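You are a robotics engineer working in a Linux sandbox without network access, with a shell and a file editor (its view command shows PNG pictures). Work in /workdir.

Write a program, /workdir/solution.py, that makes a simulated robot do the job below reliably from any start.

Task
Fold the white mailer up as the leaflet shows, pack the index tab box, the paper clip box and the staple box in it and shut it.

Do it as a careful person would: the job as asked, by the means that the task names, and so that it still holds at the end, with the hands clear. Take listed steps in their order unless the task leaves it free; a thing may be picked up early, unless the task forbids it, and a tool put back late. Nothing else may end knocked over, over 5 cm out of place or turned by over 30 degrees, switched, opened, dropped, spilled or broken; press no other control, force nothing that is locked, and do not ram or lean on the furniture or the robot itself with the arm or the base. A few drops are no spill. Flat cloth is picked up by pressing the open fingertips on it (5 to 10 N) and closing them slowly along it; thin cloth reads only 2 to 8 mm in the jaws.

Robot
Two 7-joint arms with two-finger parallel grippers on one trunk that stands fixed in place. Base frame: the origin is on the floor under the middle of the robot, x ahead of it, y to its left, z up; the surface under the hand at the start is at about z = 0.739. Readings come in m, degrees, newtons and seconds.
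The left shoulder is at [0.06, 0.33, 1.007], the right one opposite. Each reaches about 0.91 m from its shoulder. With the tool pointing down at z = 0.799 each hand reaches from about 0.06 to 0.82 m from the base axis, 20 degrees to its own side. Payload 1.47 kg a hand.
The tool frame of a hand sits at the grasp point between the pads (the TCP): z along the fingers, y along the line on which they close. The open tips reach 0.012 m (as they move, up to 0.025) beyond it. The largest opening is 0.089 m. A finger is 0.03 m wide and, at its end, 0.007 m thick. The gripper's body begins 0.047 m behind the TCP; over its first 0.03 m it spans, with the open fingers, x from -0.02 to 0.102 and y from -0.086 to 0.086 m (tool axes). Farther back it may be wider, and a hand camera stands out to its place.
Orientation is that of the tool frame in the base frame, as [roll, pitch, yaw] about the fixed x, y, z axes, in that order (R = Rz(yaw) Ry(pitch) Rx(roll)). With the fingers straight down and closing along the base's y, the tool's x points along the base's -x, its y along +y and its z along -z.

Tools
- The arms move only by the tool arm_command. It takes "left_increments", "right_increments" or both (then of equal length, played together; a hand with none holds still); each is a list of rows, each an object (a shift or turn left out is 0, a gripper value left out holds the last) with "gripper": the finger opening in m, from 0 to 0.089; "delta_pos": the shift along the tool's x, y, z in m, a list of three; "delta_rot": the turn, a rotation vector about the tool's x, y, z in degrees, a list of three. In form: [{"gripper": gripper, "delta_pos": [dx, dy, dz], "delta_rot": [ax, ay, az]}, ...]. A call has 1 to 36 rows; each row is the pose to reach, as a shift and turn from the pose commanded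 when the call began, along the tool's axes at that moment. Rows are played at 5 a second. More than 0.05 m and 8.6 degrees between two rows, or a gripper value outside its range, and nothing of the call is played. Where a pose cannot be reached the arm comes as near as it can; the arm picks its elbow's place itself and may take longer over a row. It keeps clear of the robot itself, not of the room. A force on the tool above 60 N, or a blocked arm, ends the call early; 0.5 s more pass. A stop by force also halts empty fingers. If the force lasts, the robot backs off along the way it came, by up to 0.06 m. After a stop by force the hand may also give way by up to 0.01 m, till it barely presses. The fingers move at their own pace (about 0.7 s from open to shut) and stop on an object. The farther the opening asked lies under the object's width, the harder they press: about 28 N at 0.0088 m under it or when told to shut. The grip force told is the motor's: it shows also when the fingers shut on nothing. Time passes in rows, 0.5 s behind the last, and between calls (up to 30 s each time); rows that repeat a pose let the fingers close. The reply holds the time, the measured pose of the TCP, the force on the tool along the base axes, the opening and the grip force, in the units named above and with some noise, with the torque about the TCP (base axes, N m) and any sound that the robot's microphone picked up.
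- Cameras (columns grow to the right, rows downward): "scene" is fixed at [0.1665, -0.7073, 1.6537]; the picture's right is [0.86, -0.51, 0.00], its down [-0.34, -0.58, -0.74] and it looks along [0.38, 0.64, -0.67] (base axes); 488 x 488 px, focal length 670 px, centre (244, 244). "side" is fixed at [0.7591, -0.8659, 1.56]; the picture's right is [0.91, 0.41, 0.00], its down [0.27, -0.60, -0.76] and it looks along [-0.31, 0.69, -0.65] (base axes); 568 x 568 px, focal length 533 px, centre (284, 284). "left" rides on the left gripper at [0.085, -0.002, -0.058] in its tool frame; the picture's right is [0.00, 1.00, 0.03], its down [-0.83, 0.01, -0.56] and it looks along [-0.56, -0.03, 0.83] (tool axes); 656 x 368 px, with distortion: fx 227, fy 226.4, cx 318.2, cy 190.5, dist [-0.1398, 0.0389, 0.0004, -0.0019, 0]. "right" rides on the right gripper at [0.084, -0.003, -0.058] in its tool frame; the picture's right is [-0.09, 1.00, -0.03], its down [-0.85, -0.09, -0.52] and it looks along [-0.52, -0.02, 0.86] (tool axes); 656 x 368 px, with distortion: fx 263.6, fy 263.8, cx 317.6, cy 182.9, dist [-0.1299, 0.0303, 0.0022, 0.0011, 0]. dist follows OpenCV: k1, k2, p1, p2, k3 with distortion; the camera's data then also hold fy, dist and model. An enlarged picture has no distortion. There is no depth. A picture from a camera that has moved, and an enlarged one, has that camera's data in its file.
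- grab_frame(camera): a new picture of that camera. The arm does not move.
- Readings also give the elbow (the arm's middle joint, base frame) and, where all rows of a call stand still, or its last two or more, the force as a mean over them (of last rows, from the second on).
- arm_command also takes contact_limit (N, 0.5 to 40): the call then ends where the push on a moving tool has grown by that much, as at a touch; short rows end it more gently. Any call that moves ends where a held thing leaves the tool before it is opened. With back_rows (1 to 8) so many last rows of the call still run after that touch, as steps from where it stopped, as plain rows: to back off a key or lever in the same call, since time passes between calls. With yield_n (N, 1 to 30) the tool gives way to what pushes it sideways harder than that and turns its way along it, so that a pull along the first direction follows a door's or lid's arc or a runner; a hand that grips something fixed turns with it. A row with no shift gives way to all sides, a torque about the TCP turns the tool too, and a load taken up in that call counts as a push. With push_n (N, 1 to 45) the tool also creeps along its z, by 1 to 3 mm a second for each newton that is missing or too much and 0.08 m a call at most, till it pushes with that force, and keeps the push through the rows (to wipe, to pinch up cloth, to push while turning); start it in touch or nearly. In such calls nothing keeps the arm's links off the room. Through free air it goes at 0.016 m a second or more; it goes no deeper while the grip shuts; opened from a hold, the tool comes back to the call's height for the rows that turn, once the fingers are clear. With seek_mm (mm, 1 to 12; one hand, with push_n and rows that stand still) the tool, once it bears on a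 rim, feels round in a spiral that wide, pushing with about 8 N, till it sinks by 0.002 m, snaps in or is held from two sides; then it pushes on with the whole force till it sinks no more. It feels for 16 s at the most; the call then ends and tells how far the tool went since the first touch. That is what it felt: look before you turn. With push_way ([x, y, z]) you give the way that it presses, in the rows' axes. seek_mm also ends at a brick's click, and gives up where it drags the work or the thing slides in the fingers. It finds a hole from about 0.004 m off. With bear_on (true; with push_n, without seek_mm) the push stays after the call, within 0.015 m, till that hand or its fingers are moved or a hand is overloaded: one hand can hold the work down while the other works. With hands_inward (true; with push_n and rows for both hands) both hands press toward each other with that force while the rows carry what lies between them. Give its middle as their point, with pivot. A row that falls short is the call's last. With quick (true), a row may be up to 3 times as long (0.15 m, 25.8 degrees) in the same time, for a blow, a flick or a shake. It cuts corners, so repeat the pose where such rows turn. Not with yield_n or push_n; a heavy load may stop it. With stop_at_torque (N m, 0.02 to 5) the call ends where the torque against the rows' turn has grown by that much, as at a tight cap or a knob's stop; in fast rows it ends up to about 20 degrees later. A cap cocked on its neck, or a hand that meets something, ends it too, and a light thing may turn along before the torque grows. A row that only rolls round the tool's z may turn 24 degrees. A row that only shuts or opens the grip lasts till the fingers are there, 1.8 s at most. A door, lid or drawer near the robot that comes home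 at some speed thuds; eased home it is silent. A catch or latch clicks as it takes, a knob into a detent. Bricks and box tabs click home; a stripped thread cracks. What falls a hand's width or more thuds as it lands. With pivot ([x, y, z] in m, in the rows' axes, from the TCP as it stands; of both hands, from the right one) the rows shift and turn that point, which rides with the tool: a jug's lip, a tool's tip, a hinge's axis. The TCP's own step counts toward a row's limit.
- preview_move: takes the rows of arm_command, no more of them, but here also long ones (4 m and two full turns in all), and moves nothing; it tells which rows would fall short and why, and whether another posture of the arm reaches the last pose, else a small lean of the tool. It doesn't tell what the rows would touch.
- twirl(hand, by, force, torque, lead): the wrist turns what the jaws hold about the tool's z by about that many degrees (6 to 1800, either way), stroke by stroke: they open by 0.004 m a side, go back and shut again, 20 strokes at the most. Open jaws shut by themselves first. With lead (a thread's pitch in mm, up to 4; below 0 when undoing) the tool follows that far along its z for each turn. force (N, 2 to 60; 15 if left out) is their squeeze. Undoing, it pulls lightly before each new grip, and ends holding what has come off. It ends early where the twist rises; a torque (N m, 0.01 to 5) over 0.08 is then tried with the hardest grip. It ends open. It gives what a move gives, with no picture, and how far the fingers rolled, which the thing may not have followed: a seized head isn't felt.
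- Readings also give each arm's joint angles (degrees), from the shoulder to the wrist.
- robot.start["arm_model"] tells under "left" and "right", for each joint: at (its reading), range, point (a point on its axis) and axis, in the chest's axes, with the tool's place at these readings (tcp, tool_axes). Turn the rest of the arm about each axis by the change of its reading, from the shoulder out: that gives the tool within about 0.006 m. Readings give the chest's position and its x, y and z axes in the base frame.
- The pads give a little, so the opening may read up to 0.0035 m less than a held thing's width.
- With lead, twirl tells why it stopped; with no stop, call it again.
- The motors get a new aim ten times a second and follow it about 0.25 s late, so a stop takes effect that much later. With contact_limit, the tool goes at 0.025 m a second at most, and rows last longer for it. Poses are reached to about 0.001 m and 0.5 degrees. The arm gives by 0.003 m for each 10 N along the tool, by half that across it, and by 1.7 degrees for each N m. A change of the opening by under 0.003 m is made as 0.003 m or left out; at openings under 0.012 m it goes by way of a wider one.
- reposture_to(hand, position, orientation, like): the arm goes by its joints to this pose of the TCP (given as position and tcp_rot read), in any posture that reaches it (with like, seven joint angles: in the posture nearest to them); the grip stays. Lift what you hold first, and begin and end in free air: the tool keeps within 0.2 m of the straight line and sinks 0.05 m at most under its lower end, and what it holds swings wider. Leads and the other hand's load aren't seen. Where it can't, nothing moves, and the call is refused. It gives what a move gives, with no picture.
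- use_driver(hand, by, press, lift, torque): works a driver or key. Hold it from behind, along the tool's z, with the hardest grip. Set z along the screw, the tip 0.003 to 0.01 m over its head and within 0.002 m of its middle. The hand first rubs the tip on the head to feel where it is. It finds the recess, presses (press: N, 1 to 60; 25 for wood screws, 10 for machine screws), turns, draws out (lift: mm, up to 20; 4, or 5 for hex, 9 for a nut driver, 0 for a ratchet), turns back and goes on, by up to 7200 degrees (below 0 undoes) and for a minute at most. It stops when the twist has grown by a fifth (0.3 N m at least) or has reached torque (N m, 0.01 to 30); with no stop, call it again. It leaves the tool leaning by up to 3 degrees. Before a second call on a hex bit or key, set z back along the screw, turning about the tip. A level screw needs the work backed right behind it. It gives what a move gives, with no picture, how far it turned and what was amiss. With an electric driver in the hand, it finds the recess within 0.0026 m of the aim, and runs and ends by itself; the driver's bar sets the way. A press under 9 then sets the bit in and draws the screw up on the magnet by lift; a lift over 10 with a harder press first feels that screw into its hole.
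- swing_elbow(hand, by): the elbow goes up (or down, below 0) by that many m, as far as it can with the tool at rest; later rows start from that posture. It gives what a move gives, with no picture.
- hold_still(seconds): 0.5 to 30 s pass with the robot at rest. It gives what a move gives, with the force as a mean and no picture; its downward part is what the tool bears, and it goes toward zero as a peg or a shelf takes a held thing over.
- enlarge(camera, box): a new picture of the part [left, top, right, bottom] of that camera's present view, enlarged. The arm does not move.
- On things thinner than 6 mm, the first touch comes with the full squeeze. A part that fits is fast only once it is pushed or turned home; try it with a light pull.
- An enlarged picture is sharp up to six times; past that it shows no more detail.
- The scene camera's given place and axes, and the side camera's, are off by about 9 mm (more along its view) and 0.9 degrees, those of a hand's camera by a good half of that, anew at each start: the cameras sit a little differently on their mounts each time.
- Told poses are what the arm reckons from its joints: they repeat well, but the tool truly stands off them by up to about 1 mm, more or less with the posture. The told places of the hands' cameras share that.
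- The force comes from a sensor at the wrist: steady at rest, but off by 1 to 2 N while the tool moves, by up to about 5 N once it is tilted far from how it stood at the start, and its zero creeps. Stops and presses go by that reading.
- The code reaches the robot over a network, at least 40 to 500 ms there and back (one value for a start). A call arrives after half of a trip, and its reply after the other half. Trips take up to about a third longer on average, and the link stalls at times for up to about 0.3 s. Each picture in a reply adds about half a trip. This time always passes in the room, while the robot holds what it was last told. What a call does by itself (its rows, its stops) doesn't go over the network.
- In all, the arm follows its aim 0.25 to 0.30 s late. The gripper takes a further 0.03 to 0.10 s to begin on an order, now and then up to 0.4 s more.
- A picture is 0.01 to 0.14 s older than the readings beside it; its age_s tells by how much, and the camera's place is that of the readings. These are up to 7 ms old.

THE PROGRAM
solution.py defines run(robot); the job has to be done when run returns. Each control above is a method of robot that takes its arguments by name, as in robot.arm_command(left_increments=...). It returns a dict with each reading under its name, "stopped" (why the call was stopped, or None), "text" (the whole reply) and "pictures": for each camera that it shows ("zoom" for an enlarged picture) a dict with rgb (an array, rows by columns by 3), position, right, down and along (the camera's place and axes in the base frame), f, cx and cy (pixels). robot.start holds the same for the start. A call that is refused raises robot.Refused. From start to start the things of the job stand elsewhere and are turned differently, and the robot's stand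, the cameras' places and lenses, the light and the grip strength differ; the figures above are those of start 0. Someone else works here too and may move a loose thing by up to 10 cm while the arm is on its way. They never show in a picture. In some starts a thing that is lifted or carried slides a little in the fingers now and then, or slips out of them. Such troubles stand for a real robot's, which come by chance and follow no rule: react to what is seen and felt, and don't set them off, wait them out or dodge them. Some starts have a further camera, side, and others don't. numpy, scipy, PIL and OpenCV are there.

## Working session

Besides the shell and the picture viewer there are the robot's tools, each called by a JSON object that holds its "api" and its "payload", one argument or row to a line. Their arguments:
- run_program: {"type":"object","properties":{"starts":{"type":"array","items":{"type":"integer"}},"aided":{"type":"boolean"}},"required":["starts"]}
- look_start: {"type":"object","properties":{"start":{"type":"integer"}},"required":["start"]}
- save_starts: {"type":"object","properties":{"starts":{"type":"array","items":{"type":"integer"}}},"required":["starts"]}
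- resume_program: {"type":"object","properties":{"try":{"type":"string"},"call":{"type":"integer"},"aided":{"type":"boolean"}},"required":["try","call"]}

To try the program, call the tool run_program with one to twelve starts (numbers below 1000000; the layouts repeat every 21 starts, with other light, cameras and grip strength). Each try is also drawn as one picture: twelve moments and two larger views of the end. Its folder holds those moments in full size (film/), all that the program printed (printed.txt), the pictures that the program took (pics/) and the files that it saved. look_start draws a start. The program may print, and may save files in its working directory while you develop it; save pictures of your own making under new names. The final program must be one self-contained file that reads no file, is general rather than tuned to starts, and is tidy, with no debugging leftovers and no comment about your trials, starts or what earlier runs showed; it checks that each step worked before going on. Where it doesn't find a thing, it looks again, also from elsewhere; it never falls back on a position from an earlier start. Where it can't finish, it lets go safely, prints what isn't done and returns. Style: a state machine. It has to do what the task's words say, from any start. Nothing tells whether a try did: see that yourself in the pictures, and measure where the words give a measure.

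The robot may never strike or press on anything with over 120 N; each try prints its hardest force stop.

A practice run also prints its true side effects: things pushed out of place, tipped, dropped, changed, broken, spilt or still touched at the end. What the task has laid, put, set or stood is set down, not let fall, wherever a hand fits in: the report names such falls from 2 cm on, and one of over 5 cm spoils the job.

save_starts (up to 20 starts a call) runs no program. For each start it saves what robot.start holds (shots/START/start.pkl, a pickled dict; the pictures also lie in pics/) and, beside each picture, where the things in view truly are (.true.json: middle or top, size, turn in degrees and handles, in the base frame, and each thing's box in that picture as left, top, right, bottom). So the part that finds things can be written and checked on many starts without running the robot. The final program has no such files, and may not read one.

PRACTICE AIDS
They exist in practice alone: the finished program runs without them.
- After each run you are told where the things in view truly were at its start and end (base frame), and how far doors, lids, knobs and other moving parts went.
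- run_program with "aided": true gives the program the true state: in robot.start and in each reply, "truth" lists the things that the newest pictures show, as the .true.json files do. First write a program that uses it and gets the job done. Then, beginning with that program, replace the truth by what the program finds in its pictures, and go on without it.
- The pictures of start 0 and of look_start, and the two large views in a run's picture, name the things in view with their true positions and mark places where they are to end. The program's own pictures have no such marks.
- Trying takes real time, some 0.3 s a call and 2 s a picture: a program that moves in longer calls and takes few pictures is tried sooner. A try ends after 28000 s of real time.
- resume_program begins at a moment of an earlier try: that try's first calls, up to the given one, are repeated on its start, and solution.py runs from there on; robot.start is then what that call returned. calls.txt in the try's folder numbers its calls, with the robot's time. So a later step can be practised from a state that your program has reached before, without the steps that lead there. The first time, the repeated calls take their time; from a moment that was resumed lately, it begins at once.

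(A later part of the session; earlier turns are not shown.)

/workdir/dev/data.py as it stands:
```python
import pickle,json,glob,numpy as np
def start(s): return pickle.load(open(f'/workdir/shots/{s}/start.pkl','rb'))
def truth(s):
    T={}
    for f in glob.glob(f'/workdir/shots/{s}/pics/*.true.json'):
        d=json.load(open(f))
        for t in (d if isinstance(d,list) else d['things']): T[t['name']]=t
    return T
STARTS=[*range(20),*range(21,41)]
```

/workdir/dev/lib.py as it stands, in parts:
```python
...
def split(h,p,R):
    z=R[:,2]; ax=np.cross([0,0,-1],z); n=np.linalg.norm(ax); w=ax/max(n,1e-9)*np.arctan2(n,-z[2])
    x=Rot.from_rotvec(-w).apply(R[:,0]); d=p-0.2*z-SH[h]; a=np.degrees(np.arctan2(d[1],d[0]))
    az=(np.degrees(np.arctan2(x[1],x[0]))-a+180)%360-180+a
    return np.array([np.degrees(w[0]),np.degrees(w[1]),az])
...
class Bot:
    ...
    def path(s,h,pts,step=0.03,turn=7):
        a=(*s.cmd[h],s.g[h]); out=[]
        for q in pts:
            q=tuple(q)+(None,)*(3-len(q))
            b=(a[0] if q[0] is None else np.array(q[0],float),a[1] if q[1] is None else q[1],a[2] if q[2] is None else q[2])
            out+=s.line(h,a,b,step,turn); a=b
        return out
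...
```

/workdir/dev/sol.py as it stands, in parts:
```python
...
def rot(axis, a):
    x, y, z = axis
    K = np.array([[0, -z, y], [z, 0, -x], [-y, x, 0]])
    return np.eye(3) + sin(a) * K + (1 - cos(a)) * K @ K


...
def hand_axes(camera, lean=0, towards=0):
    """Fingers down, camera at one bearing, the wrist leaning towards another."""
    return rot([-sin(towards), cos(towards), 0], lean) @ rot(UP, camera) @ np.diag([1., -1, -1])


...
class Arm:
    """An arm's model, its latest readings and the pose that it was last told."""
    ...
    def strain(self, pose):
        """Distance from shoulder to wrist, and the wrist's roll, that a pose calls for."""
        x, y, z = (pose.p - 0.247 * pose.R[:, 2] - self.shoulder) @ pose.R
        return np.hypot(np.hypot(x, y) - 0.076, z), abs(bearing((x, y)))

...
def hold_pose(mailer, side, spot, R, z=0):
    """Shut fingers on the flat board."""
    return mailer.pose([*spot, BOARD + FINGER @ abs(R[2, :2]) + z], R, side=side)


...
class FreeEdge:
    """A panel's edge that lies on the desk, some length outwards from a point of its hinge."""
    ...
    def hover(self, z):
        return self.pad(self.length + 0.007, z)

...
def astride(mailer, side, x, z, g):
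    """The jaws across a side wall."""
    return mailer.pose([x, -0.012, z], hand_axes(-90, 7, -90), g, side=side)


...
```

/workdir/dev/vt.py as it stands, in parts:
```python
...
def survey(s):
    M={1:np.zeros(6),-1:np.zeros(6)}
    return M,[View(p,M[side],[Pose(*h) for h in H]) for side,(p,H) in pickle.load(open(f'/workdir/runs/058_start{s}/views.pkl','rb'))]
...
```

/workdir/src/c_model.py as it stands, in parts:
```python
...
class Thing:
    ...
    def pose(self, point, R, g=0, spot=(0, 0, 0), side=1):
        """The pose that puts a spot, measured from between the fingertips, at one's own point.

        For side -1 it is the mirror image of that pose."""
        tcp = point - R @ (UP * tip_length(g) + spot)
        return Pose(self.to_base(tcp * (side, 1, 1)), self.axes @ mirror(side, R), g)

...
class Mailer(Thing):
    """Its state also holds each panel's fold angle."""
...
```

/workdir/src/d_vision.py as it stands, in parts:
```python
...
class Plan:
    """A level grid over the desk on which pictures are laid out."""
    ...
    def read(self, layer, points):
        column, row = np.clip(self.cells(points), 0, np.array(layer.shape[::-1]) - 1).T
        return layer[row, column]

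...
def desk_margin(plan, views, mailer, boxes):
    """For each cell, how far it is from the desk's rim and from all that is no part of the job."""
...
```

```bash
cd /workdir && cat src/g_pack.py src/h_lid.py src/i_run.py; cat dev/wrap.py dev/mk.sh dev/show.sh dev/sec.sh dev/ed.py
```

```text
# ---------------------------------------------------------------- the small boxes

CARRY = 0.035                           # how far a box is lifted on its way over the desk
PACK_LEAN = 6                           # keeps the wrist off the open lid
CAMERA_BLOCK = ((0.02, -0.025, -0.13), (0.125, 0.025, -0.04))


class Grasp(namedtuple('Grasp', 'side camera lean tilt offset')):
    """A way to take a box: the camera's bearing from its length, the wrist's lean towards the
    camera and its tilt across, and the fingers' offset towards the camera."""

    def width(self, box):
        return box.size[0 if self.camera % 180 else 1]

    def pose(self, box, spare=0, lift=0):
        turn = rot(UP, self.camera)
        R = turn @ rot(X, self.tilt) @ hand_axes(0, self.lean, 0)
        z = (0.002 if self.tilt else 0.0045) + FINGER[0] * abs(R[2, 0]) + (self.width(box) / 2 + 0.012) * abs(R[2, 1])
        pose = box.pose(turn @ X * self.offset + UP * (z + lift), R, self.width(box))
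        return pose._replace(g=min(pose.g + spare, WIDEST))


PACKING_GRASPS = [Grasp(side, camera, PACK_LEAN, 0, 0.012) for side, camera in product(SIDES, (0, 180))]
ALL_GRASPS = [Grasp(side, camera, lean, tilt, offset * np.sign(lean)) for side, camera, lean, tilt, offset in product(
    SIDES, (0, 90, 180, 270), (20, 10, 0, -10, -20, -30, -40, -50, -56), (0, -8, 8), (-0.008, 0.012))]


def best_grasp(scene, hands, box, grasps):
    """The easiest of these grasps that is within reach and clear of the other things, or None."""
    others = [scene.mailer] + [other for other in scene.boxes.values() if other.name != box.name]
    points = np.concatenate([thing.edges()[0] for thing in others])
    points = points[points[:, 2] > scene.mailer['z'] + 0.005]
    costs = {}
    for grasp in grasps:
        arm, pose = hands[grasp.side], grasp.pose(box, 0.022)
        if not arm.reaches(pose) or grasp.width(box) > 0.076:
            continue
        local = (points - pose.p) @ pose.R
        if not any(((local > low) & (local < high)).all(axis=1).any() for low, high in [*hand_blocks(pose.g), CAMERA_BLOCK]):
            stretch, roll = arm.strain(pose)
            room = scene.plan.read(scene.margin, pose.p + np.array([X * 0.11, Y * 0.08, Y * -0.08]) @ pose.R.T).min()
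            costs[grasp] = (abs(grasp.lean) / 30 + abs(grasp.tilt) / 4 + grasp.camera % 180 / 120 + roll / 150
                            + 5 * abs(stretch - 0.3) + 15 * abs(grasp.offset) + 30 * max(0, 0.04 - room))
    return min(costs, key=costs.get, default=None)


def work_zone(scene):
    """For each cell of the plan, its distance from the room that the mailer and the hands need."""
    mailer = scene.mailer
    if mailer['back'] > 45:
        return scene.plan.distance_to([mailer.to_base([(x, y, 0) for x, y in product((-0.2, 0.2), (-0.1, 0.3))])])
    way = way_to_work_place(mailer)
    level_hand = way[-1].to_base([(x, y, 0) for x, y in product((-0.33, 0), (-0.05, 0.05))])
    return scene.plan.distance_to([level_hand] + [blank.outline() for blank in way])


def parking_place(scene, hands, box, grasp):
    """The box on the nearest free patch of desk from where it can be packed later."""
    plan, arm = scene.plan, hands[grasp.side]
    apart = plan.distance_to(other.outline() for other in scene.boxes.values() if other.name != box.name)
    radius = norm(box.size[:2]) / 2
    lack = (np.maximum(radius + 0.048 - work_zone(scene), 0) + np.maximum(radius + 0.055 - apart, 0)
            + np.maximum(radius + 0.03 - scene.margin, 0) * 2)[::2, ::2].ravel()
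    places = plan.points[::2, ::2].reshape(-1, 3)
    for place in places[np.argsort(norm(places - box.origin) + 30 * lack)]:
        turn = bearing(place - arm.shoulder) - bearing(box.origin - arm.shoulder)
        parked = box.altered(dict(zip('xyz', place), yaw=box['yaw'] + turn))
        out = min(norm((place - hands[side].shoulder)[:2]) for side in SIDES)
        if 0.3 < out < 0.65 and arm.reaches(grasp.pose(parked)):
            return parked
    raise Failure('there is no room to put the %s aside' % box.name)


def rest(side):
    return Pose(np.array([0.38, side * 0.42, 1.0]), hand_axes(0), 0)


def round_tray(scene, side, point, pose):
    """A pose at the tray's front corner, if the way to or from a point beside the tray calls for it."""
    x, y, _ = scene.mailer.to_own(point)
    if scene.mailer['back'] < 45 or y < -0.15:
        return []
    return [pose._replace(p=np.r_[scene.mailer.to_base([np.sign(x) * 0.27, -0.16, 0])[:2], pose.p[2]])]


def hover_over(scene, hands, name, grasps):
    """Bring a hand over a box, looking again till the box keeps its place. Returns the grasp."""
    grasp = None
    for _ in range(5):
        box = scene.boxes[name]
        last, grasp = grasp, grasp and best_grasp(scene, hands, box, [grasp]) or best_grasp(scene, hands, box, grasps)
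        if not grasp:
            return None
        if grasp != last:
            rise(scene, hands)
            hands.fly({-grasp.side: [rest(-grasp.side)]})
            hands.unwind(grasp.side, hands[grasp.side].drawn_in(grasp.pose(box, 0.022, headroom(scene))))
        hands.fly({grasp.side: [grasp.pose(box, 0.022, 0.05)]})
        if scene.locate_box(name, hands.look(grasp.side)):
            found = scene.boxes[name]
            found.state['yaw'] = box['yaw'] + wrap(2 * (found['yaw'] - box['yaw'])) / 2
            if norm(found.to_base(X / 20) - box.to_base(X / 20)) < 0.008:
                return grasp
        else:
            rise(scene, hands)
            grasp = None
            if not any(scene.locate_box(name, views) for views in scene.look_round()):
                break
    raise Failure('the %s was not found' % name)


def headroom(scene):
    """The height over the desk at which a hand passes over everything."""
    return 0.28 if scene.mailer['back'] > 20 else 0.16


def rise(scene, hands):
    top = scene.mailer['z'] + headroom(scene)
    ways = {side: [arm.drawn_in(arm.shifted(UP * (top - arm.aim.p[2])))]
            for side, arm in hands.arms.items() if arm.aim.p[2] < top - 0.01}
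    if ways:
        hands.fly(ways)


def pick_up(hands, box, grasp):
    arm = hands[grasp.side]
    hands.go(grasp.side, grasp.pose(box, 0.022, 0.025))
    if hands.go(grasp.side, grasp.pose(box, 0.022), step=0.005, contact_limit=6):
        raise Failure('a finger met something on its way down')
    hands.go(grasp.side, *[grasp.pose(box, -0.004)] * 2)
    if arm.squeeze < 5:
        raise Failure('the fingers missed the %s' % box.name)
    hands.go(grasp.side, grasp.pose(box, -0.004, CARRY), step=0.015, carrying=True)


def set_down(hands, box, grasp):
    """Lower the box till it bears on what is under it, and open the fingers."""
    arm = hands[grasp.side]
    hands.go(grasp.side, grasp.pose(box, -0.004, 0.007), step=0.015, carrying=True)
    hands.go(grasp.side, grasp.pose(box, -0.004, -0.005), step=0.0015, carrying=True, contact_limit=3)
    hands.go(grasp.side, arm.shifted(0, grasp.width(box) + 0.01))


def park(scene, hands, name):
    grasp = hover_over(scene, hands, name, ALL_GRASPS)
    if not grasp:
        raise Failure('the %s is out of reach' % name)
    parked = parking_place(scene, hands, scene.boxes[name], grasp)
    pick_up(hands, scene.boxes[name], grasp)
    hands.go(grasp.side, grasp.pose(parked, -0.004, CARRY), carrying=True)
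    set_down(hands, parked, grasp)
    scene.boxes[name] = parked
    hands.fly({grasp.side: [grasp.pose(parked, 0.01, 0.06)]})
    if not scene.locate_box(name, hands.look(grasp.side)):
        raise Failure('the %s is not where it was put' % name)


def make_room(scene, hands):
    """Move the boxes that lie where the blank or the hands have to go, or too far off to be packed."""
    for _ in range(6):
        zone = work_zone(scene)
        in_the_way = [box for box in scene.boxes.values() if scene.plan.read(zone, box.outline()).min() < 0.025
                      or not best_grasp(scene, hands, box, PACKING_GRASPS)]
        if not in_the_way:
            return rise(scene, hands)
        park(scene, hands, max(in_the_way, key=lambda box: bool(best_grasp(scene, hands, box, ALL_GRASPS))).name)
    raise Failure('a box stays in the way')


def pack(scene, hands, name):
    """Stack a box in the middle of the tray, with its length from front to back."""
    mailer = scene.mailer
    grasp = hover_over(scene, hands, name, PACKING_GRASPS)
    if not grasp:
        park(scene, hands, name)
        grasp = hover_over(scene, hands, name, PACKING_GRASPS)
    if not grasp:
        raise Failure('the %s cannot be taken from above' % name)
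    box, side = scene.boxes[name], grasp.side
    floor = BOARD + sum(other['height'] * other['scale'] for other in scene.packed)
    back = min(0.05 - box.size[0] / 2, 0.006)          # the tuck flap needs a gap at the front

    def at(y, z):
        return box.altered(dict(zip('xyz', mailer.to_base([0, y, z])), yaw=mailer['yaw'] - 90 - grasp.camera))

    pick_up(hands, box, grasp)
    before_tray = grasp.pose(at(-0.13, CARRY), -0.004)
    hands.go(side, *round_tray(scene, side, box.origin, before_tray), before_tray,
             *(grasp.pose(at(y, 0.078), -0.004) for y in (-0.12, -0.03)), carrying=True)
    scene.locate()
    held = at(-0.03, 0.078)
    seen = held.altered({})
    fit(seen, scene.views[SIDES.index(side):][:1], dict(x=0.004, y=0.004), (16, 8, 3), behind=mailer)
    grasp = grasp._replace(offset=grasp.offset + mailer.to_own(seen.origin)[1] + 0.03)
    hands.go(side, grasp.pose(at(-0.001, 0.074), -0.004), step=0.01, carrying=True)
    if hands.go(side, grasp.pose(at(0, 0.055), -0.004), grasp.pose(at(back, floor + 0.007), -0.004),
                step=0.005, carrying=True, contact_limit=8):
        raise Failure('the %s caught on the tray' % name)
    placed = at(back, floor)
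    set_down(hands, placed, grasp)
    hands.fly({side: [grasp.pose(at(y, z), 0.01) for y, z in ((back, floor + 0.02), (-0.005, 0.075), (-0.02, 0.11))]})
    scene.locate()
    scene.boxes[name] = placed
    if not scene.locate_box(name, scene.views):
        raise Failure('the %s is not seen in the tray' % name)
    scene.packed.append(scene.boxes[name])
    hands.fly({side: [grasp.pose(at(-0.1, 0.16), 0.01)]})


# ---------------------------------------------------------------- the lid

def on_lid(lid, x, along, under=0):
    """A point by the lid, which leans forward by this angle."""
    return (0, 0.055, 0.067) + rot(X, lid) @ (x, -under, along)


def on_tuck(lid, tuck, x, along, over=0):
    return on_lid(lid, x, 0.1038 + along * cos(tuck) + over * sin(tuck), along * sin(tuck) - over * cos(tuck))


def fingertip(mailer, point, normal, R, side=1):
    """Shut fingers that just touch a face at a point."""
    return mailer.pose(point, R, 0, np.r_[-FINGER * np.clip((normal @ R)[:2] * 8, -1, 1), 0], side)


def wing_pose(mailer, side, lid, wing, g, up=0, out=0):
    point = on_lid(lid, 0.0825 + 0.036 * cos(wing) + out, 0.066 + up, 0.036 * sin(wing))
    return mailer.pose(point, rot(X, lid) @ hand_axes(-wing), g, side=side)


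def saddle(mailer, lid, tuck, on=0.055, out=0.042, gap=0, x=0.01):
    """Open jaws astride the tuck flap's crease: one fingertip on the lid, the other on the flap."""
    a, b = on_lid(lid, x, on, -BOARD / 2), on_tuck(lid, tuck, x, out, BOARD / 2)
    R = rot(X, bearing(((b - a)[2], (a - b)[1])) - 90) @ hand_axes(0)
    return mailer.pose((a + b) / 2 - R[:, 2] * gap, R, min(norm(b - a), WIDEST))


def fold_wings(scene, hands):
    """Pinch both wings, turn them in and lead them into the tray with the lid half shut."""
    mailer = scene.mailer

    def both(*keys):
        return {side: [wing_pose(mailer, side, *key) for key in keys] for side in SIDES}

    rise(scene, hands)
    for side in sorted(SIDES, key=lambda side: side * hands[side].aim.p[1]):
        hands.unwind(side, mailer.pose([0.2, -0.08, 0.26], hand_axes(-90), side=side))
    scene.approach(lambda: {side: [scene.ready(side)] for side in SIDES})
    lid = mailer['lid'] + mailer['back'] - 90
    hands.fly({side: [mailer.pose([0.15, -0.03, 0.19], hand_axes(-60), 0.04, side=side),
                      wing_pose(mailer, side, lid, 0, 0.04, 0.045)] for side in SIDES})
    hands.play(both((lid, 0, 0.04, 0.02), (lid, 0, 0.04), (lid, 0, 0), (lid, 0, 0)))
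    hands.play(both(*((lid, wing, 0) for wing in np.linspace(8, 97, 12))))
    hands.play(both(*((angle, 97, 0) for angle in np.linspace(lid, 43, 8))))
    mailer.state.update({'lid': 42, ('wing', 1): 90, ('wing', -1): 90})


def tuck_in(scene, hands):
    """Fold the tuck flap and lead it in behind the front wall. One hand is on the lid throughout."""
    mailer, lid = scene.mailer, 42

    def off_wing(side):
        hands.go(side, *(wing_pose(mailer, side, lid, 92, *key)
                         for key in ((0,), (0.016,), (0.016, 0.035), (0.016, 0.04, 0.08))))

    def pinch(tuck, g, x=0.058):
        return mailer.pose(on_tuck(lid, tuck, x, 0.034), rot(X, lid + tuck) @ hand_axes(180, 90, 0), g, side=-1)

    def on_wall(gap, out=0):
        return fingertip(mailer, [0.0925 + out, -0.015, 0.068 + gap], UP, hand_axes(-90, 50, 0), -1)

    off_wing(-1)
    hands.fly({-1: [pinch(0, 0.05, 0.16), pinch(0, 0.05, 0.1)]})
    scene.locate()
    hands.go(-1, pinch(0, 0.05), pinch(0, 0), pinch(0, 0))
    off_wing(1)
    hands.fly({1: [mailer.pose([0.17, -0.02, 0.18], hand_axes(-45)), saddle(mailer, lid, 0, 0.055, 0.036, 0.04, 0.08),
                   saddle(mailer, lid, 0, 0.055, 0.036, 0.015)]})
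    hands.go(1, saddle(mailer, lid, 0, 0.055, 0.036))
    angles = np.linspace(8, 80, 11)
    hands.play({1: [saddle(mailer, lid, tuck - 8, 0.055, 0.036) for tuck in angles], -1: [pinch(tuck, 0) for tuck in angles]})
    hands.go(1, saddle(mailer, lid, 80))
    hands.go(-1, pinch(80, 0.014))
    hands.go(-1, pinch(80, 0.014, 0.1))
    hands.fly({-1: [on_wall(0.03, 0.03)._replace(g=0.014), on_wall(0.012, 0.004)]})
    mailer.state['tuck'] = 78
    scene.locate()
    hands.go(-1, on_wall(0.002))
    hands.go(-1, hands[-1].shifted(hands[-1].give(-UP * 20) - UP * 0.002), step=0.005)
    hands.go(1, *(saddle(mailer, *key) for key in ((44, 88), (46, 96), (48, 104), (50, 111))))
    mailer.state.update(lid=50, tuck=110)
    scene.locate()
    hands.go(1, *(saddle(mailer, *key) for key in (
        (54, 112, 0.057), (58, 112, 0.059, 0.04), (62, 111, 0.06, 0.037), (67, 107, 0.06, 0.032))))
    hands.go(1, saddle(mailer, 67, 95, 0.058, 0.032), saddle(mailer, 67, 95, 0.058, 0.032, 0.04))
    mailer.state.update(lid=62, tuck=100)
    scene.locate()


def press_lid(scene, hands):
    mailer = scene.mailer

    def finger(lid, gap, x=0):
        return fingertip(mailer, on_lid(lid, x, 0.085, -BOARD / 2 - gap), rot(X, lid) @ Y, hand_axes(0))

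    hands.fly({1: [finger(60, gap) for gap in (0.03, 0.025, 0.02)]})
    hands.go(1, *(finger(lid, -0.002) for lid in range(60, 91, 5)))
    hands.go(1, finger(90, -0.009), step=0.002)
    hands.go(1, finger(90, 0), finger(90, 0.05, 0.05))
    hands.lift_off(-1)
    hands.fly({side: [scene.ready(side)] for side in SIDES})
    mailer.state.update(tuck=90)
    scene.check({'lid': (90, 87, 100)})


# ---------------------------------------------------------------- the state machine

State = namedtuple('State', 'action then')
STATES = {
    'find the things': State(lambda scene, hands: scene.survey(), 'make room'),
    'make room': State(make_room, 'place the blank'),
    'place the blank': State(place_blank, 'lift the front wall'),
    'lift the front wall': State(lift_front, 'lift the back wall'),
    'lift the back wall': State(lift_back, 'fold the back wall'),
    'fold the back wall': State(fold_back, 'fold the front wall'),
    'fold the front wall': State(fold_front, 'fold the first ears'),
    'fold the first ears': State(partial(fold_ears, side=-1), 'fold the other ears'),
    'fold the other ears': State(partial(fold_ears, side=1), 'lock the first side'),
    'lock the first side': State(fold_first_side, 'lock the other side'),
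    'lock the other side': State(fold_second_side, 'place the tray'),
    'place the tray': State(place_tray, 'pack the index tab box'),
    'pack the index tab box': State(partial(pack, name='index tab box'), 'pack the paper clip box'),
    'pack the paper clip box': State(partial(pack, name='paper clip box'), 'pack the staple box'),
    'pack the staple box': State(partial(pack, name='staple box'), 'fold the wings'),
    'fold the wings': State(fold_wings, 'tuck the flap in'),
    'tuck the flap in': State(tuck_in, 'press the lid home'),
    'press the lid home': State(press_lid, None),
}


def run(robot):
    hands = Hands(robot)
    scene = Scene(hands)
    state = 'find the things'
    while state:
        STATES[state].action(scene, hands)
        state = STATES[state].then


# ================= DEV WRAPPER (never in the final program)
import pickle, traceback, time, glob, sys
class D: T={}; was={}; n=0; f=None; seen=[]; t=0; looks=[]; state=''; scene=None; CHEAT=False; RESUME=None; UNTIL=None; ONCE=False
def log(*a): print(*a,file=D.f,flush=True)
def fmt(v,k=1): return ' '.join('%.*f'%(k,x) for x in v)
TN={'front wall':'front','back wall':'back','lid':'lid','tuck flap':'tuck'}
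for _s,_k in((1,'right '),(-1,'left ')): TN.update({_k+a:(b,_s) for a,b in(('front ear','front ear'),('back ear','back ear'),('outer wall','outer'),('wall top','rim'),('inner wall','inner'),('lid wing','wing'))})
def short(k): return k if isinstance(k,str) else ''.join(w[0] for w in k[0].split())+'+-'[k[1]<0]
def true_state():
    t=D.T.get('white mailer')
    if not t: return {}
    return dict(x=t['centre'][0],y=t['centre'][1],yaw=t['yaw'],**{}) | {TN[k]:v['now'] for k,v in D.T.items() if k in TN}
class Spy:
    def __init__(s,r): s.r=r; s.start=r.start; s.Refused=r.Refused; s.note(r.start)
    def note(s,r):
        D.t=r.get('time',D.t); D.seen=[]
        for t in r.get('truth',[]): k=t['name'].replace('white mailer ',''); D.T[k]=t; D.seen.append(k)
    def __getattr__(s,name):
        def call(**kw):
            try: r=getattr(s.r,name)(**kw)
            except s.Refused as e: log('  REFUSED',name,str(e)[:150]); raise
            D.n+=1; s.note(r)
            if name=='grab_frame': return r
            fr=[f for f in traceback.extract_stack() if f.name not in('call','command','play','go','fly','take')][-1]
            msg='#%d t=%.0f %s'%(D.n,D.t,fr.name); m=D.scene and D.scene.mailer
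            for h in('left','right'):
                if h+'_increments' in kw or kw.get('hand')==h:
                    R=Rotation.from_euler('xyz',r[h+'_tcp_rot'],degrees=True).as_matrix(); tip=np.array(r[h+'_position'])+R[:,2]*tip_length(r[h+'_opening']); F=np.array(r[h+'_ft_force'])
                    msg+=' %s(%s) F(%s)'%(h[0].upper(),fmt((m.to_own(tip) if m else tip)*1000),fmt(F@m.axes if m else F,0))+(' o%.1f'%(r[h+'_opening']*1000) if r[h+'_opening']>.0004 else '')
            ex=' '.join(l for l in r['text'].split('\n') if not l.startswith(('left_','right_','chest','time','left joints','right joints','stops so far')))
            for u,v in(('the force on the tool changed by as much as was asked','TOUCH'),("; the commanded pose now lies on the row's line, as far along as the tool got",''),('hand out of reach, approached as far as the arm can','SHORT'),(' (1 is at the shoulder)',''),('; the commanded pose is now the measured one','')): ex=ex.replace(u,v)
            ch=[]
            for k,v in true_state().items():
                if abs(v-D.was.get(k,0))>(.0015 if k in('x','y') else 1.5): D.was[k]=v; ch.append('%s=%.0f'%(short(k),v*1000 if k in('x','y') else v))
            for k in BOX_SIZES:
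                if k in D.T and norm(np.subtract(D.T[k]['centre'],D.was.get(k,0)))>.0015: D.was[k]=D.T[k]['centre']; ch.append('%s(%s y%d t%d)'%(k[:3],fmt(np.array(D.was[k])*1000,0),D.T[k]['yaw'],D.T[k]['tilt']))
            log(msg,ex[:160],'|',*ch)
            return r
        return call
def _wrap():
    look,locate,check,locate_box=Hands.look,Scene.locate,Scene.check,Scene.locate_box
    def look2(s,*sides):
        V=look(s,*sides); m=D.scene.mailer
        D.looks.append(dict(n=D.n,state=D.state,views=[(v.picture,v.mount,[tuple(h) for h in v.hands]) for v in V],prior=m and dict(m.state),true=true_state(),T=dict(D.T),boxes={k:dict(b.state) for k,b in D.scene.boxes.items()}))
        return V
    def diff(s):
        t=true_state(); m=s.mailer
        if not t: return fmt([m['x']*1000,m['y']*1000,m['yaw']])+' '+' '.join('%s=%.0f'%(short(k),m[k]) for k in PANELS if abs(m[k]-D.was.get(k,0))>3 and not D.was.update({k:m[k]}))
        return 'err(%s) '%fmt([(m['x']-t['x'])*1000,(m['y']-t['y'])*1000,wrap(m['yaw']-t['yaw'])])+' '.join('%s=%.0f/%.0f'%(short(k),m[k],t[k]) for k in PANELS if k in t and abs(m[k]-t[k])>4)
    def cheat(s):
        t=true_state(); m=s.mailer
        if D.CHEAT: m.state.update({k:v for k,v in t.items() if abs(wrap(m[k]-v))>(.003 if k in('x','y') else 2 if k=='yaw' else 8)})
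    def locate2(s,*a,**k):
        try: r=locate(s,*a,**k)
        except Failure:
            log('  LOOK%d FAILED'%(len(D.looks)-1))
            if not D.CHEAT: raise
            r=0
        log('  look%d %.2f'%(len(D.looks)-1,agreement(s.mailer,s.views)),diff(s)); cheat(s); return r
    def check2(s,folds,*a,**k):
        try: check(s,folds,*a,**k)
        except Failure as e:
            log('  CHECK FAILED',e)
            if not D.CHEAT: raise
        log('  check',*['%s=%.0f'%(short(k),s.mailer[k]) for k in folds],diff(s)); cheat(s)
    def box2(s,name,views):
        r=locate_box(s,name,views); b=s.boxes[name]; t=D.T.get(name)
        log('  box%d'%(len(D.looks)-1),name[:5],r,'%.2f'%sureness(b,views,s.mailer),fmt(b.origin*1000,0),t and 'err(%s) %.1f size %s'%(fmt((b.origin-t['centre'])[:2]*1000),wrap(2*(b['yaw']-t['yaw']))/2,fmt((b.size-t['size'])*1000))); return r
    Hands.look,Scene.locate,Scene.check,Scene.locate_box=look2,locate2,check2,box2
    def spy(name,action):
        def act(scene,hands):
            D.scene=scene; D.state=name
            if D.RESUME:
                if name!=D.RESUME[1]: return
                S=pickle.load(open('/workdir/runs/%s/state_%s.pkl'%(D.RESUME[0],name),'rb')); D.RESUME=None; D.n=S['n']
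                scene.mailer=Mailer(0,0,0,0).altered(S['mailer']); scene.boxes={k:SmallBox(k,0,0,0,0).altered(v) for k,v in S['boxes'].items()}; scene.packed=[scene.boxes[k] for k in S['packed']]
                scene.plan=Plan(scene.mailer['z'],0.005); scene.margin=S['margin']
                for side,(mount,aim,on) in S['arms'].items(): hands[side].mount[:]=mount; hands[side].aim=Pose(*aim); hands[side].bearing_on=on
            log('==',name,'call',D.n,'t=%.0f'%D.t)
            if scene.mailer and not glob.glob('state_%s.pkl'%name): pickle.dump(dict(n=D.n,mailer=scene.mailer.state,boxes={k:b.state for k,b in scene.boxes.items()},packed=[b.name for b in scene.packed],margin=scene.margin,arms={s:(hands[s].mount,tuple(hands[s].aim),hands[s].bearing_on) for s in SIDES}),open('state_%s.pkl'%name,'wb'))
            if name==D.UNTIL: raise KeyboardInterrupt
            try: return action(scene,hands)
            except Failure as e:
                log('!! FAILURE',name,':',e)
                if D.ONCE: raise KeyboardInterrupt
                raise
        return act
    for k,v in STATES.items(): STATES[k]=v._replace(action=spy(k,v.action))
_run=run
def run(robot):
    D.f=open('log.txt','w'); _wrap(); t0=time.time()
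    try: _run(Spy(robot)); log('== END')
    except KeyboardInterrupt: pass
    except Failure: pass
    except Exception: log('!! CRASH',traceback.format_exc()[-900:])
    finally:
        log('== time %.0f real %.0f cpu %.0f'%(D.t,time.time()-t0,time.process_time()))
        for L in D.looks: L['views']=[({**p,'rgb':cv2.imencode('.png',p['rgb'])[1]},m,h) for p,m,h in L['views']]
        pickle.dump(D.looks,open('looks.pkl','wb'))
#!/bin/bash
# dev build: dev/mk.sh "D.CHEAT=True; ..."
echo "$1" > /tmp/opts.py; /workdir/dev/build.sh /workdir/dev/wrap.py /tmp/opts.py
#!/bin/bash
# show.sh RUN[_startN] pattern [width] [tail]
cd /workdir; for d in $(ls -d runs/$1 runs/$1_* 2>/dev/null); do echo "--- $d"; grep -E "$2" $d/log.txt | sed -E 's/ +/ /g' | tail -n ${4:-200} | cut -c1-${3:-170}; done
#!/bin/bash
# sec.sh RUN[_startN] state-pattern [width]: the log of the matching states
cd /workdir; for d in $(ls -d runs/$1 runs/$1_* 2>/dev/null); do echo "--- $d"; awk -v p="$2" '/^== /{on=($0~p)} on' $d/log.txt | sed -E 's/ +/ /g; s/ t=[0-9]+//; s/ \|$//' | cut -c1-${3:-190}; done
import glob
def sub(old,new,count=1):
    hit=[f for f in glob.glob('/workdir/src/*.py')+['/workdir/dev/wrap.py'] if old in open(f).read()]
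    assert len(hit)==1,(hit,old)
    s=open(hit[0]).read(); assert count==0 or s.count(old)==count,(s.count(old),old)
    open(hit[0],'w').write(s.replace(old,new))
def between(a,b,new):
    """Replace from the start of a up to the start of b (None: end of file)."""
    hit=[f for f in glob.glob('/workdir/src/*.py') if a in open(f).read()]
    assert len(hit)==1,(hit,a)
    s=open(hit[0]).read(); assert s.count(a)==1,a; i=s.index(a); j=s.index(b,i+1) if b else len(s)
    open(hit[0],'w').write(s[:i]+new+s[j:])
```

```bash
cd /workdir && ls runs | tail -8; dev/sec.sh 059_start16 'lock the first' 170 | head -70
```

```text
058_start19
058_start8
059_start12
059_start16
059_start3
059_start9
060_start3
061_start3
--- runs/059_start16
== lock the first side call 117
#118 approach L(209.6 -25.4 22.9) F(0 0 0) o60.0
 look22 0.85 err(0.0 0.3 0.7) 
#119 feel_desk L(209.1 -25.6 5.4) F(0 0 0) o60.0
#120 feel_desk L(208.6 -25.4 2.7) F(-0 -0 0) o60.0
#121 feel_desk L(209.0 -25.5 2.6) F(-0 -0 1) o60.0
#122 feel_desk L(209.2 -25.4 2.5) F(-0 -1 2) o60.0
#123 pry L(199.6 -25.3 2.2) F(6 -0 2) o61.2
#124 pry L(199.3 -25.4 2.0) F(7 1 3) o61.5
#125 pry L(171.4 -25.3 57.5) F(5 1 5) o61.5 | r+=14 i+=41
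#126 pry L(208.5 -25.0 59.6) F(-0 0 -0) o60.0 | r+=2 i+=17
#127 lift_side L(157.1 -4.9 87.5) F(2 1 0) o60.4 | o+=13 r+=12 i+=36 o-=4
#128 lift_side L(48.2 -4.8 127.1) F(1 1 0) o60.0 | o+=78 r+=9 i+=30 o-=1
#129 lift_side L(188.3 -4.9 101.6) F(0 0 -0) o60.0 | o+=36 r+=3 i+=18
#130 lift_side L(223.1 -4.6 132.2) F(0 0 0) o60.0
 look23 0.74 err(0.0 0.3 0.3) o+=45/36 i+=0/18
 check o+=34 err(0.0 0.3 0.3) 
#131 lift_off R(-142.0 0.9 34.8) F(1 1 -0)
#132 draw_walls R(-75.4 -0.9 94.0) F(2 1 1) o77.5
 look24 0.79 err(0.1 -0.5 0.3) 
#133 draw_walls R(-77.2 -1.1 80.1) F(1 -2 14) o77.5 | back=60 be-=86
#134 draw_walls R(-76.5 -1.0 76.1) F(2 -1 12) o53.6 | back=73 front=74
#135 raise_side L(222.1 -14.3 70.8) F(1 0 -0) o60.0
#136 raise_side L(73.6 -14.9 71.6) F(2 0 1) o60.9 | o+=97 r+=16 be+=120 i+=37 fe+=121
#137 draw_walls R(-75.4 0.4 68.8) F(2 1 12) o20.4 | o+=91 r+=21 be+=108 i+=41 fe+=99 be-=88
#138 lock_side L(82.2 -15.7 27.5) F(1 -0 1) o24.0 stopped in row 8 (left hand): the held thing left the tool | r+=89 be+=91 i+=70 fe+=93 front=84
#139 lock_side L(82.4 -15.8 27.1) F(1 0 5) o23.6
#140 lock_side L(79.0 -11.4 9.6) F(-1 1 1) o33.7 | o+=89 be+=89 i+=68 fe+=90
#141 lock_side L(85.4 -12.0 9.6) F(-2 1 2) o19.6 | r+=77 i+=94
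#142 lock_side L(84.3 -12.0 9.3) F(-1 0 -0) o24.5 | r+=74 fe-=75
#143 lock_side L(87.7 -12.7 9.5) F(-1 1 2) o10.9 | r+=69 i+=109
#144 lock_side L(89.4 -10.8 9.7) F(0 0 -0) o15.6
#145 lock_side L(89.5 -11.3 9.9) F(-1 1 -0) o9.2 | be-=86
#146 lock_side L(90.1 -10.6 9.7) F(-1 5 7) o9.2 | r+=71
#147 lock_side L(90.6 -10.8 10.2) F(0 0 -0) o35.2 | i+=107 be-=85 fe-=73
#148 lock_side L(88.7 -11.7 71.2) F(-0 -0 0) | r+=74 i+=105
#149 lock_side L(87.2 -11.5 68.1) F(-1 1 26) heard: click, click | r+=93 i+=87
#150 lock_side L(88.7 -11.6 84.4) F(0 0 -0)
#151 lift_off R(-75.2 0.3 100.6) F(2 1 1) o20.7 | fe-=72
#152 fold_first_side R(-134.3 0.5 100.4) F(2 1 1) o20.7
 look25 0.70 err(0.3 0.5 0.3) back=88/73
```

```bash
cd /workdir && cat dev/vt.py dev/ev.py; cat dev/build.sh; sed -n 1,40p dev/clr.py
```

```text
import pickle,time,sys
sys.path.insert(0,'/workdir/dev')
from sol import *
from data import truth,start,STARTS
np.set_printoptions(precision=2,suppress=True,linewidth=170)
def survey(s):
    M={1:np.zeros(6),-1:np.zeros(6)}
    return M,[View(p,M[side],[Pose(*h) for h in H]) for side,(p,H) in pickle.load(open(f'/workdir/runs/058_start{s}/views.pkl','rb'))]
def draw(view,things,k=1,**o):
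    a=view.picture['rgb']; im=cv2.resize((255*np.clip(a/np.percentile(a,99.5),0,1)**0.8).astype(np.uint8),None,fx=k,fy=k,interpolation=cv2.INTER_CUBIC)
    for th in things:
        for t in trace(th,[view],**o):
            b=belief(t.profile(1)[1].max(1))
            for (u,v),w in zip((t.pixels+.5)*k-.5,b): cv2.circle(im,(int(u*8),int(v*8)),9,(0,255,0) if w>.5 else (255,0,0),-1,cv2.LINE_AA,3)
    return im
def sheet(ims,cols=2,f='/tmp/m.png'):
    ims=list(ims); cols=min(cols,len(ims))
    while len(ims)%cols: ims.append(ims[0]*0)
    cv2.imwrite(f,np.vstack([np.hstack(ims[i:i+cols]) for i in range(0,len(ims),cols)])[:,:,::-1])
_L={}
def looks(run):
    if run not in _L: _L[run]=pickle.load(open(f'/workdir/runs/{run}/looks.pkl','rb'))
    return _L[run]
def get(run,i):
    L=looks(run)[i]; V=[View({**p,'rgb':cv2.imdecode(p['rgb'],1)},m,[Pose(*h) for h in H]) for p,m,H in L['views']]
    m=Mailer(0,0,0,0).altered(L['prior'] or {})
    return V,m,m.altered(L['true']),L
import sys; sys.path.insert(0,'/workdir/dev')
from vt import *
def short(k): return k if isinstance(k,str) else ''.join(w[0] for w in k[0].split())+'+-'[k[1]<0]
rng=np.random.default_rng(0)
for run in sys.argv[2:]:
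    for i,L in enumerate(looks(run)):
        if len(L['views'])<2 or L['state'].startswith(('find','make')): continue
        V,m,t,L=get(run,i); t0=time.time(); f=find_mailer(m,V,()); t1=time.time()
        e=lambda f:'%.1f %.1f %.1f'%((f['x']-t['x'])*1e3,(f['y']-t['y'])*1e3,wrap(f['yaw']-t['yaw']))
        out='%d %s %.2f (%s) %.1fs'%(i,L['state'][-11:],agreement(f,V),e(f),t1-t0)
        if sys.argv[1]=='move':
            a=rng.uniform(0,360); w=m.altered(dict(x=m['x']+.06*cos(a),y=m['y']+.06*sin(a),yaw=m['yaw']+8)); g=find_mailer(w,V,()); out+=' moved: %.2f (%s)'%(agreement(g,V),e(g))
        print(out,*['%s=%.0f/%.0f'%(short(k),f[k],t[k]) for k in PANELS if abs(f[k]-t[k])>4])
#!/bin/bash
# dev/build.sh [extra files]: concatenate the sources into solution.py (and dev/sol.py for offline tests)
cd /workdir; cat src/[a-z]_*.py > dev/sol.py; cat dev/sol.py "$@" > solution.py; python3 -m py_compile solution.py
import numpy as np, cv2
from lib import *
def poly(pts,step=0.003):
    P=np.array(pts,float); out=[]
    for a,b in zip(P,np.roll(P,-1,0)):
        n=int(np.linalg.norm(b-a)/0.0015)+1; out+=[a+(b-a)*t for t in np.arange(n)/n]
    c=(P*1e4).astype(np.float32)
    out+=[(x,y) for x in np.arange(P[:,0].min(),P[:,0].max(),step) for y in np.arange(P[:,1].min(),P[:,1].max(),step) if cv2.pointPolygonTest(c,(x*1e4,y*1e4),False)>0]
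    return np.c_[np.array(out),np.zeros(len(out))]
def rc(x0,x1,y0,y1): return poly([(x0,y0),(x1,y0),(x1,y1),(x0,y1)])
PAN={'base':(None,None,None,rc(-.093,.093,-.054,.054)),'fw':('base',(0,-.054,0),(-1,0,0),rc(-.0905,.0905,-.119,-.054)),'bw':('base',(0,.054,0),(1,0,0),rc(-.0905,.0905,.054,.1195)),
 'l':('bw',(0,.1195,0),(1,0,0),rc(-.0825,.0825,.1195,.2233)),'tf':('l',(0,.2233,0),(1,0,0),poly([(-.077,.2233),(.077,.2233),(.077,.263),(.071,.277),(.057,.283),(-.057,.283),(-.071,.277),(-.077,.263)]))}
for s,k in((1,'r'),(-1,'l')):
    M=np.array([s,1,1]); ax=(0,-s,0)
    for f,w in((-1,'f'),(1,'b')): PAN[k+w+'e']=(w+'w',(s*.0905,0,0),ax,poly([(.0905,.0565),(.141,.0565),(.141,.101),(.116,.116),(.0905,.118)])*[s,f,1])
    PAN[k+'ow']=('base',(s*.093,0,0),ax,rc(.093,.1585,-.055,.055)*M); PAN[k+'wt']=(k+'ow',(s*.1585,0,0),ax,rc(.1585,.165,-.052,.052)*M); PAN[k+'iw']=(k+'wt',(s*.165,0,0),ax,rc(.165,.231,-.051,.051)*M)
    PAN[k+'lw']=('l',(s*.0825,0,0),ax,poly([(.0825,.121),(.103,.127),(.12,.138),(.132,.152),(.137,.165),(.137,.197),(.0825,.217)])*M)
def pose(k,A):
    par,o,ax,_=PAN[k]
    if par is None: return np.eye(3),np.array([0,0,.0015])
    R,t=pose(par,A); r=rv(ax,A.get(k,0)); o=np.array(o); return R@r,t+R@(o-r@o)
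def cloud(A): return {k:PAN[k][3]@pose(k,A)[0].T+pose(k,A)[1] for k in PAN}
def boxes(g):
    t=tipz(g); B=[]
    def add(n,x0,x1,y0,y1,z0,z1,R=np.eye(3)): B.append((n,np.array([x0+x1,y0+y1,z0+z1])/2,abs(np.array([x1-x0,y1-y0,z1-z0]))/2,R))
    for s in(1,-1):
        add('plate',-.0155,.0155,s*g/2,s*(g/2+.0055),t-.04,t); add('rib',-.008,.008,s*g/2,s*(g/2+.013),t-.04,t-.012)
        add('link',-.012,.012,s*g/2,s*(g/2+.022),t-.06,t-.04); add('link',-.016,.016,s*g/4,s*(.052+g*.38),-.08,t-.058)
    add('body',-.022,.022,-.045,.045,-.077,-.047); add('body',-.037,.037,-.05,.05,-.15,-.077); add('block',-.056,0,-.02,.02,-.12,-.08); add('wrist',-.042,.042,-.042,.042,-.26,-.15)
    add('cam',.0775,.1125,-.0175,.0175,-.0905,-.0555,rot('y',-33)); add('rod',.02,.1,-.006,.006,-.111,-.099,rot('y',-42))
    return B
def clear(A,p,R,g,skip=(),n=3,C=None):
    out={}
    for k,P in (C or cloud(A)).items():
        Q=(P-p)@R
        for nm,c,e,r in boxes(g):
            if (nm,k) in skip or (nm,'*') in skip: continue
            d=abs((Q-c)@r)-e; v=(np.linalg.norm(np.maximum(d,0),axis=1)+np.minimum(d.max(1),0)).min()-.0015
            out[nm+'/'+k]=min(v,out.get(nm+'/'+k,9))
    for nm,c,e,r in boxes(g): out[nm+'/desk']=min(out.get(nm+'/desk',9),(p+R@c)[2]-abs((R@r)[2])@e)
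```

```bash
cd /workdir && cat > /tmp/r.py <<'EOF'
import sys; sys.path.insert(0,'/workdir/dev')
from vt import *
S=start(3); A={1:Arm('left',S),-1:Arm('right',S)}
for x,y in (.49,0),(.53,0),(.53,-.03),(.55,-.04):
    m=Mailer(x+.04,y,.74,90); out=[]
    for lean,fx in (8,-.03),(0,-.03),(4,-.06),(0,-.06):
        R=rot(X,lean)@hand_axes(180); out.append(A[-1].strain(m.pose([fx,-.137,.01],R))[0])
    out.append(A[-1].strain(FreeEdge(m,(-0.04,-0.054),-Y,0.065,180).hover(0))[0])
    out.append(A[1].strain(astride(m,1,.08,.085,0))[0]); out.append(A[-1].strain(astride(m,-1,.08,.085,0))[0]); out.append(A[1].strain(hold_pose(m,1,(0,.022),hand_axes(-90,35,0)))[0])
    print(x,y,np.round(np.array(out)*1000))
import glob,os
for d in sorted(glob.glob('runs/058_start*')):
    s=int(d.split('start')[1]); M,V=survey(s); T=truth(s); t=T['white mailer'] if isinstance(T,dict) else [k for k in T if k['name']=='white mailer'][0]
    m=Mailer(t['centre'][0],t['centre'][1],t['centre'][2]-.0015,t['yaw']); p=Plan(m['z'],.005); mg=desk_margin(p,V,m,[])
    print(s,np.round(1000*p.read(mg,np.array([[x,.104,0] for x in (.313,.333,.353,.373)]))),end='; ')
EOF
python3 /tmp/r.py; dev/sec.sh 059_start9 'lift the back' 150 | tail -12
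```

```text
0.49 0 [636. 601. 606. 589. 578. 506. 506. 410.]
0.53 0 [673. 637. 643. 625. 614. 542. 542. 447.]
0.53 -0.03 [661. 625. 632. 614. 602. 555. 530. 458.]
0.55 -0.04 [676. 640. 648. 630. 617. 577. 545. 480.]
11 [35. 55. 75. 95.]; 12 [ 93. 113. 133. 153.]; 19 [35. 55. 75. 95.]; 8 [21. 41. 61. 81.]; #55 feel_desk R(90.4 178.7 1.4) F(-0 -0 0) o80.0
#56 feel_desk R(90.5 178.0 0.8) F(0 -0 0) o80.0
#57 feel_desk R(90.6 178.7 0.5) F(0 -0 0) o80.5
#58 feel_desk R(91.0 179.0 0.2) F(1 0 1) o80.0
#59 pry R(90.6 175.0 -0.2) F(-1 11 2) o83.3
#60 pry R(90.7 175.3 -0.3) F(-1 8 2) o82.3
#61 pry R(90.5 175.6 -0.4) F(-0 6 1) o81.7
#62 pry R(89.4 126.9 110.8) F(0 -0 -0) o80.0
#63 pry R(90.9 183.2 85.0) F(-0 -0 0) o80.5
 look12 0.65 err(0.7 1.3 -0.0) back=12/-0
 CHECK FAILED the panel back stands at 0 degrees
 check back=0 err(0.7 1.3 -0.0) 
```

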